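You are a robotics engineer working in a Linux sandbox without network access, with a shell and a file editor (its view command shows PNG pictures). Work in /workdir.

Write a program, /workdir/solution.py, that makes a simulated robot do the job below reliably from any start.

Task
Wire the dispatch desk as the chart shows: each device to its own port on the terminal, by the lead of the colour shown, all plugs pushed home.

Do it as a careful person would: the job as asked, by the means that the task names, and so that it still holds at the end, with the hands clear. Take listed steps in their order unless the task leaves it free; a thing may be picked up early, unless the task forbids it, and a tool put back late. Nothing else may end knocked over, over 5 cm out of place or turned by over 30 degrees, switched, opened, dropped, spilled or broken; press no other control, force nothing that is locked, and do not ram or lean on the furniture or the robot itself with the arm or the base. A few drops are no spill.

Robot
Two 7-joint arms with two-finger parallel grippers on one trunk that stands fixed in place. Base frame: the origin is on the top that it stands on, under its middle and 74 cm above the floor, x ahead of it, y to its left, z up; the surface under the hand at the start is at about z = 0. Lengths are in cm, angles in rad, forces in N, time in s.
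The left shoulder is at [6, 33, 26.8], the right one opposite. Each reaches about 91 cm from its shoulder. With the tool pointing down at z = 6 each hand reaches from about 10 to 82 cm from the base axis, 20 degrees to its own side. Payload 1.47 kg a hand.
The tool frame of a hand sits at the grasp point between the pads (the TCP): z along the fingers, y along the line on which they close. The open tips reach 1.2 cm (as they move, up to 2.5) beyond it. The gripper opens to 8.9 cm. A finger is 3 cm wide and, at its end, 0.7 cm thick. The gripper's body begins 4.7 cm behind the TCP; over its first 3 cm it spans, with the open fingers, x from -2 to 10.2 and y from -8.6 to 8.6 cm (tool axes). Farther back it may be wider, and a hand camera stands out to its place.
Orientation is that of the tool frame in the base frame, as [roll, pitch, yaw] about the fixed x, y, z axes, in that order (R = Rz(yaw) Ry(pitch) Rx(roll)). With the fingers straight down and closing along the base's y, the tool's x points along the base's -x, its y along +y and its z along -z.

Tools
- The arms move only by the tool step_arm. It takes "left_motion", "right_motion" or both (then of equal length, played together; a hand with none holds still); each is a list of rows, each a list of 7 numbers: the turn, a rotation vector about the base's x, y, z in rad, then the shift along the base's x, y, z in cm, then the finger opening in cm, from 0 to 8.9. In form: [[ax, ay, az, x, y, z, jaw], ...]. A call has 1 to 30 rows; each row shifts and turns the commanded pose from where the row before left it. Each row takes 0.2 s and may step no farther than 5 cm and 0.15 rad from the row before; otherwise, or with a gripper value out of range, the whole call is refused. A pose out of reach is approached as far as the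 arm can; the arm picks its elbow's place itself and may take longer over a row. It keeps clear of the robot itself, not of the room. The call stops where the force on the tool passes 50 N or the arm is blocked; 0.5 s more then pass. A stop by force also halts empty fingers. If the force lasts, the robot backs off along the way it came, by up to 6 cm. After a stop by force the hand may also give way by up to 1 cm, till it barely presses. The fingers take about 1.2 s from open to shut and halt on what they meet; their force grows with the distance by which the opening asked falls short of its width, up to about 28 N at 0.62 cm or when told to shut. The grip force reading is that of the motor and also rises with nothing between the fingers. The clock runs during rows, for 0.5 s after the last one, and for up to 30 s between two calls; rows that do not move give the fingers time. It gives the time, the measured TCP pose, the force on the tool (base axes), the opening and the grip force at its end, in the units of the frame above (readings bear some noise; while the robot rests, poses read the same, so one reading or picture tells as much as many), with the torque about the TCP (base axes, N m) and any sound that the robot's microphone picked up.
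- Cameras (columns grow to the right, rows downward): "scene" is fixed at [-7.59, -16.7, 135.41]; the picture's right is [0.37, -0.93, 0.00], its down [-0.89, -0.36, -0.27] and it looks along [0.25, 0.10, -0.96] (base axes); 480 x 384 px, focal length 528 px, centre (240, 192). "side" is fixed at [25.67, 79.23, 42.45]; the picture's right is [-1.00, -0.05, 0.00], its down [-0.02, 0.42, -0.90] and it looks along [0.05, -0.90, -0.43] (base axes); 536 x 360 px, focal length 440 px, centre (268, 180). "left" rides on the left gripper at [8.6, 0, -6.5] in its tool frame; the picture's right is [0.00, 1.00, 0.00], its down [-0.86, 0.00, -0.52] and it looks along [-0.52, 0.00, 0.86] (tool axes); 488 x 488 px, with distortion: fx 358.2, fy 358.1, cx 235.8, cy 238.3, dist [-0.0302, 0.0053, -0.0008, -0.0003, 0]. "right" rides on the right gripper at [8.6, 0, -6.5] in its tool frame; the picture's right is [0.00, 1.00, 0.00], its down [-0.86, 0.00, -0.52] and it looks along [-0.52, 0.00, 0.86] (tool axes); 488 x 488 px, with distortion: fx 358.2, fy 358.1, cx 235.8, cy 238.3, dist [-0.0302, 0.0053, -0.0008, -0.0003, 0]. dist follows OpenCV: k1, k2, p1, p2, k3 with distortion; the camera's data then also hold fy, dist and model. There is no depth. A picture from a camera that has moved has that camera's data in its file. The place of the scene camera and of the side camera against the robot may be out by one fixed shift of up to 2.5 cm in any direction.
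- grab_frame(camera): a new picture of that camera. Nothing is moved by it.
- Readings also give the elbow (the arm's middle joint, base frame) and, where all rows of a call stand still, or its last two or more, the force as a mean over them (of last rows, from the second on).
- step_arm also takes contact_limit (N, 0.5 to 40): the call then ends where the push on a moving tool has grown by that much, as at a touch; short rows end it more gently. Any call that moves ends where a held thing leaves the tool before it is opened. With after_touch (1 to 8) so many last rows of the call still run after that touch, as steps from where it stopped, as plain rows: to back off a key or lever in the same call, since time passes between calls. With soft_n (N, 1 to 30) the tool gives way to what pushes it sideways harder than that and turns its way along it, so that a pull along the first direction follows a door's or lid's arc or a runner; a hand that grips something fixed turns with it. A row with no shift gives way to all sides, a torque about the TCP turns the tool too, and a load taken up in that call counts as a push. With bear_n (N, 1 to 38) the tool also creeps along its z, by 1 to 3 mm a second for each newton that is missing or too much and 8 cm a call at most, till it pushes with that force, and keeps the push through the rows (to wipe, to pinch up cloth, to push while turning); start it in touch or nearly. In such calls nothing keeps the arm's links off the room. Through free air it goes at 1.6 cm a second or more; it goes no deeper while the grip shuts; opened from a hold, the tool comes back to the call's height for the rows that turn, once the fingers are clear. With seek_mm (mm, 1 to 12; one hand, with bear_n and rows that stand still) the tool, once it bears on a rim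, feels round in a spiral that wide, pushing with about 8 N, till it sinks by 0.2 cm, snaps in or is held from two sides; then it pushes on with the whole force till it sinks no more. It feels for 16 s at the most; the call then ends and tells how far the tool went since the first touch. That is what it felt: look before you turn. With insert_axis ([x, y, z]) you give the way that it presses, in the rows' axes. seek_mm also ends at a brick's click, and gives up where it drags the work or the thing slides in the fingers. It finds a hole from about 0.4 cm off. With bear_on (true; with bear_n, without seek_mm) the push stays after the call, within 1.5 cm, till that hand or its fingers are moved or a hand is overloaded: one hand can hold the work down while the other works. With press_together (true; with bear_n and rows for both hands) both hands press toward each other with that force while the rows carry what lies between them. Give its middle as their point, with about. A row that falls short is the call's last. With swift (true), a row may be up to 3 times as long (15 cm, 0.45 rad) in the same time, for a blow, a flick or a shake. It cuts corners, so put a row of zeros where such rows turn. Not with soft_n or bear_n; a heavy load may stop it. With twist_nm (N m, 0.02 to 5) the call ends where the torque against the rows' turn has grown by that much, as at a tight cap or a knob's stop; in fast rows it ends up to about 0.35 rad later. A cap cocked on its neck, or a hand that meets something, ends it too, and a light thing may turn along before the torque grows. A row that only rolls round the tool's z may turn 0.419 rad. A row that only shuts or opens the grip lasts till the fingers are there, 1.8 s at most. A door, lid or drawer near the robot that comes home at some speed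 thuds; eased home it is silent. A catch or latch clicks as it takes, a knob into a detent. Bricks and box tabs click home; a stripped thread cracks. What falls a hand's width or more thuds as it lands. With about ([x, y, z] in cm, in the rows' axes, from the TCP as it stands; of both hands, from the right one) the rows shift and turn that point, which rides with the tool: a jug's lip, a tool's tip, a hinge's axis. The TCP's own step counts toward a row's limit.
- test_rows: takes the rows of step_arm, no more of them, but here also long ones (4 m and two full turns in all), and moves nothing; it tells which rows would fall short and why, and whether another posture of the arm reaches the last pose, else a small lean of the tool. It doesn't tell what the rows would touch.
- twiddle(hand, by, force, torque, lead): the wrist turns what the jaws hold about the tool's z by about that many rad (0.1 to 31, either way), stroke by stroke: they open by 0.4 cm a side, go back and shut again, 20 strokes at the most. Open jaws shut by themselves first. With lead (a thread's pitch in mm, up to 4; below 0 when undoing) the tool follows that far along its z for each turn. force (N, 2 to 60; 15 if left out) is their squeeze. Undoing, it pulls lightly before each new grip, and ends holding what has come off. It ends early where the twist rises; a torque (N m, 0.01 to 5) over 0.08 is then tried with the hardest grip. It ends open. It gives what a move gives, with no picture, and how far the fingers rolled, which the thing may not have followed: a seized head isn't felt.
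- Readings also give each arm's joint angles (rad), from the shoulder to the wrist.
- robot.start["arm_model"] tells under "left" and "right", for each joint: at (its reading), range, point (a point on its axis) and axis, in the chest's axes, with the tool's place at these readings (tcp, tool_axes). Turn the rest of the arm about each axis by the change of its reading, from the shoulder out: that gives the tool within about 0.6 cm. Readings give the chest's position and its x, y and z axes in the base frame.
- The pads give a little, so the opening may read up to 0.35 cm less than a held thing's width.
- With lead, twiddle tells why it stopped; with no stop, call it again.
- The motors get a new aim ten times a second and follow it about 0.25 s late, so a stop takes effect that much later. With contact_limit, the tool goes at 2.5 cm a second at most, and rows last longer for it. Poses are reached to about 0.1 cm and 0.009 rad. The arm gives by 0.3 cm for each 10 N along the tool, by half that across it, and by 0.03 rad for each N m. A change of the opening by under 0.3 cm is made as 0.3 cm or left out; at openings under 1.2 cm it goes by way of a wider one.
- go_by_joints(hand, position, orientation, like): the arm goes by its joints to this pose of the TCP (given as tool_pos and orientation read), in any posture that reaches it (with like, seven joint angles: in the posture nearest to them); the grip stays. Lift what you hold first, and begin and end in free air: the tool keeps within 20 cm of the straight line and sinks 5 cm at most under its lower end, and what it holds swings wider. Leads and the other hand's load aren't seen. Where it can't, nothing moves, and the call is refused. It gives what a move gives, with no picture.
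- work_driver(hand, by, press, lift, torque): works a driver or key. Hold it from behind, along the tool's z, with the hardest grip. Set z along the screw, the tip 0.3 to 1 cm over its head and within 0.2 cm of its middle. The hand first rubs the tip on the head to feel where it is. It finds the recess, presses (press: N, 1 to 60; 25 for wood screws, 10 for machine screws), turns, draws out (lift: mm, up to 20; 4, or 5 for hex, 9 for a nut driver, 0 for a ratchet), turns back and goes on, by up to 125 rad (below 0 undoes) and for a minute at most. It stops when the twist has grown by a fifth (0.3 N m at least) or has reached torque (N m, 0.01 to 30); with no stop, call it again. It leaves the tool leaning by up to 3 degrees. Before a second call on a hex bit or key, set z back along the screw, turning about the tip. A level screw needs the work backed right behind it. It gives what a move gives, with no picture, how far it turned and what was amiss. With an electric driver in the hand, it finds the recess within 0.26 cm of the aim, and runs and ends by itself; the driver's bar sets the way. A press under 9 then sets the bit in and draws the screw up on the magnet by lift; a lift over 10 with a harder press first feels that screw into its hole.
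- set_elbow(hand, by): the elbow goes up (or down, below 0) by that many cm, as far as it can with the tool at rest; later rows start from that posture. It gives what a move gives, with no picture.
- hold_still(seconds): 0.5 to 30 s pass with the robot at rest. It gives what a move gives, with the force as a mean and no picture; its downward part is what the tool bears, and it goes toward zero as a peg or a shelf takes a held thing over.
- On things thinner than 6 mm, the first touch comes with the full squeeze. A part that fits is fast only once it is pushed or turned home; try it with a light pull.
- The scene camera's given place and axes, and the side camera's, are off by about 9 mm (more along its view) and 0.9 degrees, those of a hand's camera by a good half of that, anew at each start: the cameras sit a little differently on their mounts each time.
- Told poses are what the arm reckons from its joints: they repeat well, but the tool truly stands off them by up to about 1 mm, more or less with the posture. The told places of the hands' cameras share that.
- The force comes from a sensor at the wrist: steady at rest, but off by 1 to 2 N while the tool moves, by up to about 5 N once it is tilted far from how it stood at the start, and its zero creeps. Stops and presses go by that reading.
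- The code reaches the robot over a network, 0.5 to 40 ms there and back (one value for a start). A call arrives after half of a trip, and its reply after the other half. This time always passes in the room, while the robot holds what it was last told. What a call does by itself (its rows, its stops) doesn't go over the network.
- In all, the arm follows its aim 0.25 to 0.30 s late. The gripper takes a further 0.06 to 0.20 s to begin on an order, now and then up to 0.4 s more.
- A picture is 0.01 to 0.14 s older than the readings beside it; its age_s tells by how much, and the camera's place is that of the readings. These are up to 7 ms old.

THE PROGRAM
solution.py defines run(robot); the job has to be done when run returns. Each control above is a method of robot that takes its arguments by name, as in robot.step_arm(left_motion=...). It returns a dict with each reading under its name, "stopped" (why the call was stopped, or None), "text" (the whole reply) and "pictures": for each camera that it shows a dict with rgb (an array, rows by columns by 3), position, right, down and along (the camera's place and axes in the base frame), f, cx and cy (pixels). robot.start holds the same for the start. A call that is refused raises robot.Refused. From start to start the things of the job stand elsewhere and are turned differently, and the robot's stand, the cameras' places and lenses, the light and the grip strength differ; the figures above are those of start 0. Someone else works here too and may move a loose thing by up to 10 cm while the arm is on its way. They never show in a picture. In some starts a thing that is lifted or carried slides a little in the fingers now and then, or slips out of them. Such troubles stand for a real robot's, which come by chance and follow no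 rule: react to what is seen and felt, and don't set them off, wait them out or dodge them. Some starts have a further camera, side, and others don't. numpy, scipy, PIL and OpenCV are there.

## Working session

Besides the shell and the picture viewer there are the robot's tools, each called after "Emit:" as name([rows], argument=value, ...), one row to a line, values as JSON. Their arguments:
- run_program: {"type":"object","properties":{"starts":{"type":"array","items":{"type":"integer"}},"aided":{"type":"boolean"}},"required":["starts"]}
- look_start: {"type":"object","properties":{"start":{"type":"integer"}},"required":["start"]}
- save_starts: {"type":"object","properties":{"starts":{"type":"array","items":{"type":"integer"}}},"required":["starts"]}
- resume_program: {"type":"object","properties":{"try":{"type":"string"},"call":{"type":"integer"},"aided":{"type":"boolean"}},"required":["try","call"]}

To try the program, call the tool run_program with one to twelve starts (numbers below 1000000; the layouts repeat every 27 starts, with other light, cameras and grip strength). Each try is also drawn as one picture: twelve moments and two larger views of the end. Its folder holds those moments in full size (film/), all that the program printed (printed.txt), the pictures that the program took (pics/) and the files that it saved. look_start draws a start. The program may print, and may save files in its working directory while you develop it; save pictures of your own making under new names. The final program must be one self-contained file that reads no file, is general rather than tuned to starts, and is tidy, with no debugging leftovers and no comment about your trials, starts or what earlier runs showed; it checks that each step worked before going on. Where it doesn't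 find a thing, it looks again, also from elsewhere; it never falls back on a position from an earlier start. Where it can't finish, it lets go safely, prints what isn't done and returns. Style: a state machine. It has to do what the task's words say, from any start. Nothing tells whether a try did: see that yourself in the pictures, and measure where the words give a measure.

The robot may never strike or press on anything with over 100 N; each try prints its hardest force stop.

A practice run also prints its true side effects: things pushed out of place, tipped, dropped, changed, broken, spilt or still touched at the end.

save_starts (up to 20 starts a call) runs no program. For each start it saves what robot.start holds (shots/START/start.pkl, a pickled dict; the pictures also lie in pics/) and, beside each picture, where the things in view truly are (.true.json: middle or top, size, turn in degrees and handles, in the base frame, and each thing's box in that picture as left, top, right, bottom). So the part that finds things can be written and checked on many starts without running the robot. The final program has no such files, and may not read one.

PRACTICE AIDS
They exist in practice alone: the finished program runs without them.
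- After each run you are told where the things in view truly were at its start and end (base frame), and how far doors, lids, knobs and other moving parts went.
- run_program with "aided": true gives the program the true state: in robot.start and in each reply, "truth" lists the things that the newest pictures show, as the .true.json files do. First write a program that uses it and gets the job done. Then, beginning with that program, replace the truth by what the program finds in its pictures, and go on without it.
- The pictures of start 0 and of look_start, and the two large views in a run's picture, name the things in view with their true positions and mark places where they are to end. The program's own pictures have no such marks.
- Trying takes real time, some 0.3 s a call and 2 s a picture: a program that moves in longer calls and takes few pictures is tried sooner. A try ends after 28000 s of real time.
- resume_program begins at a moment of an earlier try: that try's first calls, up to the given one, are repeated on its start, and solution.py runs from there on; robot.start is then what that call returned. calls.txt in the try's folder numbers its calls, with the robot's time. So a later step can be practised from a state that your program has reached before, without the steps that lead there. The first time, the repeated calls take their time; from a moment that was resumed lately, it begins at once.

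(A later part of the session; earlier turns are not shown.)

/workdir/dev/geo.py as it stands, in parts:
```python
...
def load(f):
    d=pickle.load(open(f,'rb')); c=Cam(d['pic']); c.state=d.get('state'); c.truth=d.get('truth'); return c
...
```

```bash
cd /workdir; cat dev/x_log.py dev/x_collect.py dev/x_exp.py dev/ld.py dev/data.py dev/build.py dev/mont.py; ls runs dev
```

```text
# ---- development logging
import pickle, time
LOG = open('log.txt', 'w', buffering=1)
np.set_printoptions(precision=2, suppress=True, linewidth=200)
def log(*a): print(*a, file=LOG)
class Spy:
    def __init__(s, robot):
        s._r = robot; s.start = robot.start; s.Refused = robot.Refused; s.n = 0; s.last = robot.start; s.tag = ''; s.calls = 0
    def grab_frame(s, camera):
        r = s._r.grab_frame(camera=camera); s.calls += 1
        pic = dict(r['pictures'][camera])
        name = f'p{s.n:03d}_{camera}{"_" + s.tag if s.tag else ""}'; s.n += 1
        rgb = pic.pop('rgb'); pic['png'] = cv2.imencode('.png', np.asarray(rgb)[..., ::-1])[1]
        pickle.dump(dict(pic=pic, state={k: v for k, v in s.last.items() if k not in ('pictures', 'truth')}, truth=r.get('truth')), open(name + '.pkl', 'wb'))
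        log('   pic', name)
        return r
    def test_rows(s, **kw):
        s.calls += 1
        return s._r.test_rows(**kw)
    def __getattr__(s, name):
        f = getattr(s._r, name)
        def call(**kw):
            t = time.time(); l = s.last = f(**kw); s.calls += 1
            hands = [h for h in HANDS if h + '_motion' in kw or kw.get('hand') == h]
            opts = {k: v for k, v in kw.items() if 'motion' not in k}
            for h in hands:
                ax = Rotation.from_euler('xyz', l[h + '_orientation']).as_matrix()
                hd, rl, dp = Rotation.from_matrix(ax @ tool_axes(0.0).T).as_euler('ZXY', degrees=True)
                log(f"   #{s.calls} [{l['clock']}] {name if name != 'step_arm' else ''}{h[0]} {l[h+'_tool_pos']} h{hd:.1f} l{-dp:.1f} r{rl:.1f} F{l[h+'_ft_force']} w{l[h+'_gripper_width']} q{np.round(l[h+'_joint angles'],1).tolist()} {opts or ''} {l['stopped'] or ''} ({time.time()-t:.0f}s)")
            extra = [t for t in l['text'].split('\n') if t.strip() and not t.startswith(('clock', 'left_', 'right_', 'chest', 'left joints', 'right joints'))]
            if extra: log('       ', extra)
            return l
        return call


def run(robot):
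    y0 = [t for t in robot.start['truth'] if t['name'] == 'wiring chart'][0]['centre'][1]
    robot = Spy(robot)
    rig = Rig(robot)
    R = np.radians
    def out(y, rate): return np.sign(y) * R(max(0, abs(y) - 33) * rate)
    rig.move({h: [pose([*rig.aim[h][:2], 32], 0)] for h in HANDS})
    for h in HANDS: rig.jaw[h] = 6.5
    for k, y in enumerate((54, 42, 30, 18, 6)):
        goal = {h: pose([33, yy, 15], out(yy, 0.8), R(15)) for h, yy in (('left', y), ('right', y - 60))}
        rig.move({h: ([moved(goal[h], z=15)] if k == 0 else []) + [goal[h]] for h in HANDS})
        robot.tag = 'front'
        for h in HANDS: rig.look(h)
    for h in HANDS: rig.jaw[h] = 8.9
    rig.move({'left': [moved(rig.aim['left'], z=13), pose([39, y0, 30], 0, R(33))], 'right': [moved(rig.aim['right'], z=13)]})
    robot.tag = 'chart'; rig.look('left')
    robot.tag = 'top'
    for y in (9, 27, 45):
        rig.move({h: [pose([26, yy, 27], out(yy, 0.9), R(-17))] for h, yy in (('left', y0 + y), ('right', y0 + y - 54))})
        for h in HANDS: rig.look(h)


def run(robot):
    robot = Spy(robot)
    rig = Rig(robot)
    R = np.radians
    def truth(name):
        t = [x for x in robot._r.grab_frame(camera='scene')['truth'] + robot._r.grab_frame(camera='left')['truth'] + robot._r.grab_frame(camera='right')['truth'] if x['name'] == name]
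        t = list({str(x['centre']): x for x in t}.values())
        log('   truth', [(x['centre'], x.get('yaw'), x.get('tilt'), x.get('size'), x.get('foot_top_z')) for x in t])
        return t
    def gp(c, h, lean, roll, jaw, floor, back):
        A = tool_axes(h, lean, roll)
        z = floor + 1.6 * np.sin(abs(lean)) + (jaw / 2 + 0.7) * np.sin(abs(roll))
        return pose(np.r_[c[:2], z] - back * unit(h) - 2.37 * A[:, 2], h, lean, roll)
    rig.jaw = {'left': 2.6, 'right': 2.6}
    rig.move({h: [pose([*rig.aim[h][:2], 32], 0), pose([30, SIDE[h] * 33, 30], SIDE[h] * R(20))] for h in HANDS})
    rig.move({'left': [pose([27, 48, 22], R(90))]}); robot.grab_frame('side')
    rig.move({'left': [pose([27, 48, 22], R(180))]}); robot.grab_frame('side')
    rig.move({h: [pose([23, SIDE[h] * 50, 30], SIDE[h] * R(60)), pose([6, SIDE[h] * 57, 30], SIDE[h] * R(90))] for h in HANDS})
    robot.grab_frame('scene'); robot.grab_frame('side')
    for h in HANDS:
        rig.jaw[h] = 0.0
        rig.move({h: [pose([23, SIDE[h] * 50, 30], SIDE[h] * R(60)), pose([30, SIDE[h] * 33, 25], 0), pose([33, SIDE[h] * 54, 25], SIDE[h] * R(30)), pose([33, SIDE[h] * 54, 3.2], SIDE[h] * R(30))]})
        rig.move({h: [moved(rig.aim[h], z=-1.5)]}, stride=0.06, contact_limit=2)
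        rig.move({h: [moved(rig.aim[h], z=25), pose([23, SIDE[h] * 50, 30], SIDE[h] * R(60)), pose([6, SIDE[h] * 57, 30], SIDE[h] * R(90))]})
    h = 'left'
    t = max(truth('blue plug'), key=lambda x: x['centre'][1]); hd = R(t['yaw'] + 90)
    rig.jaw[h] = 2.6
    g = gp(np.array(t['centre']), hd, 0, R(-24), 2.6, 0.12, 0.3)
    rig.move({h: [pose([23, 50, 30], R(60)), pose([30, 33, 25], R(60)), moved(g, z=15), moved(g, z=3)]}); rig.look(h)
    rig.move({h: [g]}, stride=0.5, contact_limit=5)
    rig.set_jaw(h, 0); rig.wait(h, 2); rig.look(h); truth('blue plug')
    rig.move({h: [moved(g, z=3), moved(g, x=-5, y=10, z=3), moved(g, x=-5, y=10, z=0.1)]}, stride=1.0, contact_limit=6); rig.look(h); truth('blue plug')
    rig.set_jaw(h, 2.6); rig.move({h: [moved(rig.aim[h], z=10)]}); rig.look(h); truth('blue plug')
    # cable grip behind the yellow plug
    t = max(truth('yellow plug'), key=lambda x: x['centre'][1]); hd = R(t['yaw'] + 90)
    g = gp(np.array(t['centre']), hd, 0, 0, 2.0, 0.08, 5.0)
    rig.jaw[h] = 2.0
    h2 = 'right'
    if np.linalg.norm(g[:2] - BASE[h]) < 19.5: g = gp(np.array(max(truth('red plug'), key=lambda x: x['centre'][1])['centre']), hd, 0, 0, 2.0, 0.08, 5.0)
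    rig.move({h: [moved(g, z=12), moved(g, z=2)]}); rig.look(h)
    rig.move({h: [g]}, stride=0.4, contact_limit=4)
    rig.set_jaw(h, 0); rig.wait(h, 2); rig.look(h)
    rig.move({h: [moved(g, z=1), moved(g, x=-3, y=8, z=1), moved(g, x=-3, y=8, z=0.2)]}, stride=1.0, contact_limit=6); rig.look(h)
    rig.set_jaw(h, 2.0); rig.move({h: [moved(rig.aim[h], z=10)]}); rig.look(h); truth('yellow plug'); truth('red plug')
import sys, glob, pickle, numpy as np, cv2, importlib.util
sys.path.insert(0,'/workdir/dev')
from mont import montage
def lib(extra=()):
    import types
    m = types.ModuleType('S'); sys.modules['S']=m
    src=''.join(open(f).read() for f in sorted(glob.glob('/workdir/src/*.py'))+list(extra))
    open('/tmp/S_lib.py','w').write(src)
    exec(compile(src,'/tmp/S_lib.py','exec'),m.__dict__)
    return m
def rec(f):
    d=pickle.load(open(f,'rb')); p=d['pic']
    if 'png' in p: p['rgb']=cv2.imdecode(p['png'],1)[...,::-1].copy()
    d['hand']='left' if '_left' in f else 'right' if '_right' in f else None
    return d
def bgr(f): return rec(f)['pic']['rgb'][...,::-1].copy()
def view(S,f,mount=None):
    d=rec(f); h=d['hand']
    v=S.View(d['pic'],np.zeros(6) if mount is None else mount[h],d['state'][h+'_gripper_width']); v.hand=h; v.truth=d.get('truth'); v.name=f.split('/')[-1][:-4]
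    return v
def show(files,cols=4,scale=0.75,out='/workdir/dev/v/m.png'):
    montage([bgr(f) for f in files],cols,scale,out,rot=True,labels=[f.split('/')[-1][:-4] for f in files])
import sys,os; sys.path.insert(0,'/workdir/dev')
from ld import *
def mounts(S,run):
    f=run+'/mounts.pkl'
    if os.path.exists(f): return pickle.load(open(f,'rb'))
    m={}
    for h in ('left','right'):
        vs=[view(S,x) for x in sorted(glob.glob(run+f'/p*_{h}_front.pkl'))]
        m[h],q=S.calibrate_mount(vs); m[h+'q']=q
    pickle.dump(m,open(f,'wb')); return m
def views(S,run,tag):
    m=mounts(S,run)
    return [view(S,x,m) for x in sorted(glob.glob(run+f'/p*_{tag}.pkl'))]
RUNS=['/workdir/runs/008_start0']+[f'/workdir/runs/009_start{i}' for i in range(1,13)]
import json
NOSE=dict(yellow=1.3,white=1.0,red=.9,green=.9,blue=.9)
def true_plugs(things,col):
    out=[]
    for t in things:
        if t['name']==col+' plug':
            h=np.radians(t['yaw']+90); out.append((np.array(t['centre'])+(1-NOSE[col])/2*np.array([np.cos(h),np.sin(h),0]),h,t))
    return out
COL=dict(red=(0,0,255),yellow=(0,220,255),green=(0,200,0),blue=(255,80,0),white=(255,255,255))
def draw_desk(S,vs,leads,y0,res=0.1):
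    Y,X=np.meshgrid(np.arange(y0+62,y0-62,-res),np.arange(44,2,-res)); P=np.stack([X,Y,np.full_like(Y,.3)],-1)
    best=np.full(Y.shape,1e9); im=np.zeros(Y.shape+(3,),np.uint8)
    for v in vs:
        d=np.where(v.warp(v.clear_of_fingers(),P)>0,np.abs(Y-v.place[1]),1e9); k=d<best; best[k]=d[k]; im[k]=v.warp(v.rgb,P)[k]
    im=im[...,::-1].copy(); px=lambda p:(int((y0+62-p[1])/res),int((44-p[0])/res))
    for l in leads:
        if l is None: continue
        for p in l.path[::6]: cv2.circle(im,px(p),1,(0,0,0),-1)
        for p in l.plugs: cv2.arrowedLine(im,px(p.centre),px(p.centre+4*p.axes[:,0]),(255,0,255),1,tipLength=.3)
    return im,px
"""build.py [extra files...]: concatenates src/*.py and the given dev files into solution.py"""
import sys, glob
files = sorted(glob.glob('/workdir/src/*.py')) + sys.argv[1:]
open('/workdir/solution.py', 'w').write(''.join(open(f).read() for f in files))
import sys, cv2, numpy as np
def montage(files, cols, scale=1.0, out='dev/v/m.png', rot=False, labels=None):
    ims=[]
    for i,f in enumerate(files):
        im=cv2.imread(f) if isinstance(f,str) else f
        if rot: im=im[::-1,::-1].copy()
        im=cv2.resize(im,None,fx=scale,fy=scale,interpolation=cv2.INTER_CUBIC if scale>1 else cv2.INTER_AREA)
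        if labels: cv2.putText(im,str(labels[i]),(4,16),0,0.55,(0,255,255),2)
        ims.append(im)
    h=max(i.shape[0] for i in ims); w=max(i.shape[1] for i in ims)
    rows=(len(ims)+cols-1)//cols
    M=np.zeros((rows*h,cols*w,3),np.uint8)
    for k,im in enumerate(ims):
        r,c=divmod(k,cols); M[r*h:r*h+im.shape[0],c*w:c*w+im.shape[1]]=im
    cv2.imwrite(out,M)
dev:
ba.pkl
ba.py
base.py
build.py
data.py
finger.py
finger2.py
geo.py
ld.py
lg.sh
mont.py
mounts.pkl
t_ba.py
t_cal.py
t_hand.py
t_hand2.py
t_leads.py
t_refit.py
v
x_collect.py
x_exp.py
x_log.py

runs:
003_start0
004_start0
004_start27
004_start54
005_start0
006_start0
007_start0
007_start108
007_start135
007_start27
007_start54
007_start81
008_start0
009_start1
009_start10
009_start11
009_start12
009_start2
009_start3
009_start4
009_start5
009_start6
009_start7
009_start8
009_start9
010_start0
010_start6
```

View /workdir/start0/pics/000_scene.png

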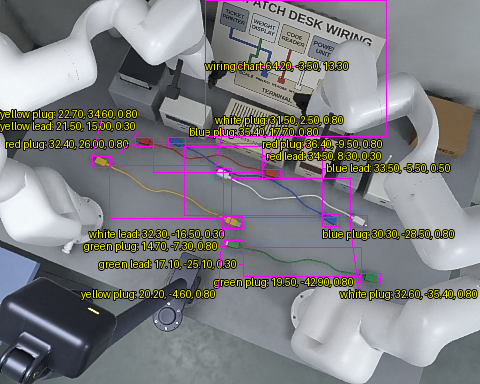

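```bash
cd /workdir; cat dev/t_leads.py; ls shots/0 shots/0/pics; python3 -c "
import json
d=json.load(open('shots/0/pics/000_scene.true.json'))
for t in (d if isinstance(d,list) else d.get('things',d)): print(t)
"; cat runs/007_start0/printed.txt | head -40
```

```text
import sys,time; sys.path.insert(0,'dev')
from data import *
S=lib(); np.set_printoptions(precision=2,suppress=True,linewidth=200)
ims=[]
for i,r in enumerate(RUNS):
    so=S.locate_sockets(views(S,r,'front')); row=S.Row(so)
    ch=S.read_chart(views(S,r,'chart')[-1],row.face_x); ok=ch and S.assign_colours(*S.split_row(so),ch)
    vs=views(S,r,'top'); t=time.time(); dm=S.DeskMap(vs,row); t1=time.time()-t
    leads=[dm.find_lead(c,[]) for c in S.COLOURS]; t=time.time()-t
    things=[x for v in vs for x in v.truth]; E=[]
    for c,l in zip(S.COLOURS,leads):
        if l is None: print('  MISSING',c); continue
        for p in l.plugs:
            tc,th,_=min(true_plugs(things,c),key=lambda a:np.linalg.norm(a[0]-p.centre))
            E.append(np.r_[p.centre-tc,np.degrees(S.wrap(p.heading-th)),p.quality])
    E=np.array(E)
    print(i,ok,''.join(s.colour[:1] for s in so),'%.1f/%.1fs'%(t1,t),'mean',E[:,:4].mean(0),'max',np.abs(E[:,:4]).max(0),'q',E[:,4].min().round(2),{l.colour:l.under for l in leads if l and l.under})
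    ims.append(draw_desk(S,vs,leads,row.middle)[0])
montage(ims[1:],3,0.45,'dev/v/m.png',labels=range(1,13))
shots/0:
pics
start.pkl

shots/0/pics:
000_left.json
000_left.png
000_left.true.json
000_right.json
000_right.png
000_right.true.json
000_scene.json
000_scene.png
000_scene.true.json
000_side.json
000_side.png
000_side.true.json
{'name': 'blue lead', 'centre': [33.5, -5.5, 0.5], 'corners': [[30.7, -26.2, 0.8], [30.7, -26.2, 0.8], [35.2, 15.5, 0.9], [35.2, 15.5, 0.9]], 'top_z': 0.9, 'box': [184, 146, 322, 215]}
{'name': 'blue plug', 'centre': [35.4, 17.7, 0.8], 'size': [1.7, 1.6, 4.9], 'yaw': -6.0, 'tilt': 89, 'foot_top_z': [0.0, 1.7], 'box': [168, 137, 185, 147]}
{'name': 'blue plug', 'centre': [30.3, -28.5, 0.8], 'size': [1.7, 1.6, 4.9], 'yaw': 171.0, 'tilt': 90, 'foot_top_z': [0.0, 1.6], 'box': [322, 214, 339, 226]}
{'name': 'green lead', 'centre': [17.1, -25.1, 0.3], 'corners': [[15.0, -9.6, 0.8], [19.2, -40.7, 0.8], [19.2, -40.7, 0.8], [15.0, -9.6, 0.8]], 'top_z': 0.8, 'box': [243, 247, 361, 276]}
{'name': 'green plug', 'centre': [14.7, -7.3, 0.8], 'size': [1.7, 1.6, 4.9], 'yaw': 8.0, 'tilt': 90, 'foot_top_z': [0.0, 1.6], 'box': [224, 240, 243, 249]}
{'name': 'green plug', 'centre': [19.5, -42.9, 0.8], 'size': [1.7, 1.6, 4.9], 'yaw': -172.0, 'tilt': 90, 'foot_top_z': [0.0, 1.6], 'box': [360, 273, 380, 283]}
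{'name': 'red lead', 'centre': [34.5, 8.3, 0.3], 'corners': [[32.6, 23.8, 0.8], [36.2, -7.2, 0.8], [36.2, -7.2, 0.8], [32.6, 23.8, 0.8]], 'top_z': 0.8, 'box': [153, 143, 262, 172]}
{'name': 'red plug', 'centre': [32.4, 26.0, 0.8], 'size': [1.7, 1.6, 4.9], 'yaw': 6.0, 'tilt': 90, 'foot_top_z': [0.0, 1.6], 'box': [135, 137, 153, 146]}
{'name': 'red plug', 'centre': [36.4, -9.5, 0.8], 'size': [1.7, 1.6, 4.9], 'yaw': -175.0, 'tilt': 90, 'foot_top_z': [0.0, 1.6], 'box': [262, 169, 280, 178]}
{'name': 'white lead', 'centre': [32.3, -16.5, 0.3], 'corners': [[31.3, 0.2, 0.8], [33.0, -33.2, 0.8], [33.0, -33.2, 0.8], [31.3, 0.2, 0.8]], 'top_z': 0.8, 'box': [231, 178, 350, 217]}
{'name': 'white plug', 'centre': [31.5, 2.5, 0.8], 'size': [1.7, 1.6, 5.0], 'yaw': -6.0, 'tilt': 90, 'foot_top_z': [0.0, 1.6], 'box': [215, 168, 231, 179]}
{'name': 'white plug', 'centre': [32.6, -35.4, 0.8], 'size': [1.7, 1.6, 5.0], 'yaw': 170.0, 'tilt': 90, 'foot_top_z': [0.0, 1.6], 'box': [350, 215, 367, 227]}
{'name': 'yellow lead', 'centre': [21.5, 15.0, 0.3], 'corners': [[22.5, 32.2, 0.8], [20.4, -2.2, 0.8], [20.4, -2.2, 0.8], [22.5, 32.2, 0.8]], 'top_z': 0.8, 'box': [109, 165, 223, 218]}
{'name': 'yellow plug', 'centre': [22.7, 34.6, 0.8], 'size': [1.7, 1.6, 5.3], 'yaw': -4.0, 'tilt': 90, 'foot_top_z': [0.0, 1.6], 'box': [92, 156, 110, 167]}
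{'name': 'yellow plug', 'centre': [20.2, -4.6, 0.8], 'size': [1.7, 1.6, 5.3], 'yaw': 176.0, 'tilt': 90, 'foot_top_z': [0.0, 1.6], 'box': [222, 216, 242, 228]}
{'name': 'wiring chart', 'centre': [64.2, -3.5, 13.3], 'size': [42.0, 19.3, 26.5], 'yaw': -92.0, 'tilt': 0, 'foot_top_z': [0.0, 26.5], 'box': [205, 0, 386, 136]}
```

```bash
cd /workdir; time python3 dev/t_leads.py
```

```text
0 True bggbrwyrwy 1.0/2.6s mean [-0.   -0.08  0.01  0.43] max [0.1  0.47 0.32 3.15] q 0.58 {'red': {'blue'}, 'white': {'blue'}}
1 True bggbrwyrwy 0.9/2.4s mean [-0.16  0.04  0.02  0.4 ] max [0.28 0.07 0.11 3.26] q 0.86 {'green': {'white'}}
2 True bggbrwyrwy 0.9/2.4s mean [ 0.03 -0.05 -0.02 -0.34] max [0.22 0.16 0.15 1.78] q 0.73 {'blue': {'red'}}
3 True bggbrwyrwy 0.8/2.2s mean [-0.02  0.08  0.05  0.27] max [0.06 0.16 0.16 2.24] q 0.8 {}
4 True bggbrwyrwy 0.8/2.2s mean [ 0.02 -0.04  0.04  0.03] max [0.08 0.16 0.2  1.55] q 0.75 {'white': {'blue'}}
5 True bggbrwyrwy 0.8/2.2s mean [-0.    0.01  0.05 -0.17] max [0.09 0.1  0.16 2.23] q 0.66 {}
  MISSING green
6 True bggbrwyrwy 0.7/2.0s mean [-0.18  0.04 -0.17 -0.51] max [0.41 0.27 0.77 2.81] q 0.84 {}
7 True bggbrwyrwy 0.8/2.1s mean [-0.07  0.    0.03  0.32] max [0.19 0.09 0.22 4.64] q 0.78 {'white': {'red'}}
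8 True bggbrwyrwy 0.7/2.2s mean [-0.13  0.05  0.03  0.42] max [0.27 0.13 0.39 3.81] q 0.78 {'blue': {'green'}}
9 True bggbrwyrwy 0.7/2.0s mean [-0.03 -0.06 -0.02  0.08] max [0.12 0.17 0.19 3.5 ] q 0.78 {}
10 True bggbrwyrwy 0.7/2.1s mean [0.03 0.03 0.04 0.36] max [0.21 0.21 0.26 1.87] q 0.73 {}
11 True bggbrwyrwy 0.8/2.0s mean [-0.05 -0.15  0.05 -0.3 ] max [0.16 0.2  0.31 1.23] q 0.73 {}
12 True bggbrwyrwy 0.7/2.2s mean [-0.08  0.02  0.04  0.04] max [0.19 0.12 0.22 1.98] q 0.78 {'yellow': {'red'}, 'blue': {'white'}}
real	0m39.696s
user	0m40.766s
sys	0m1.249s
```

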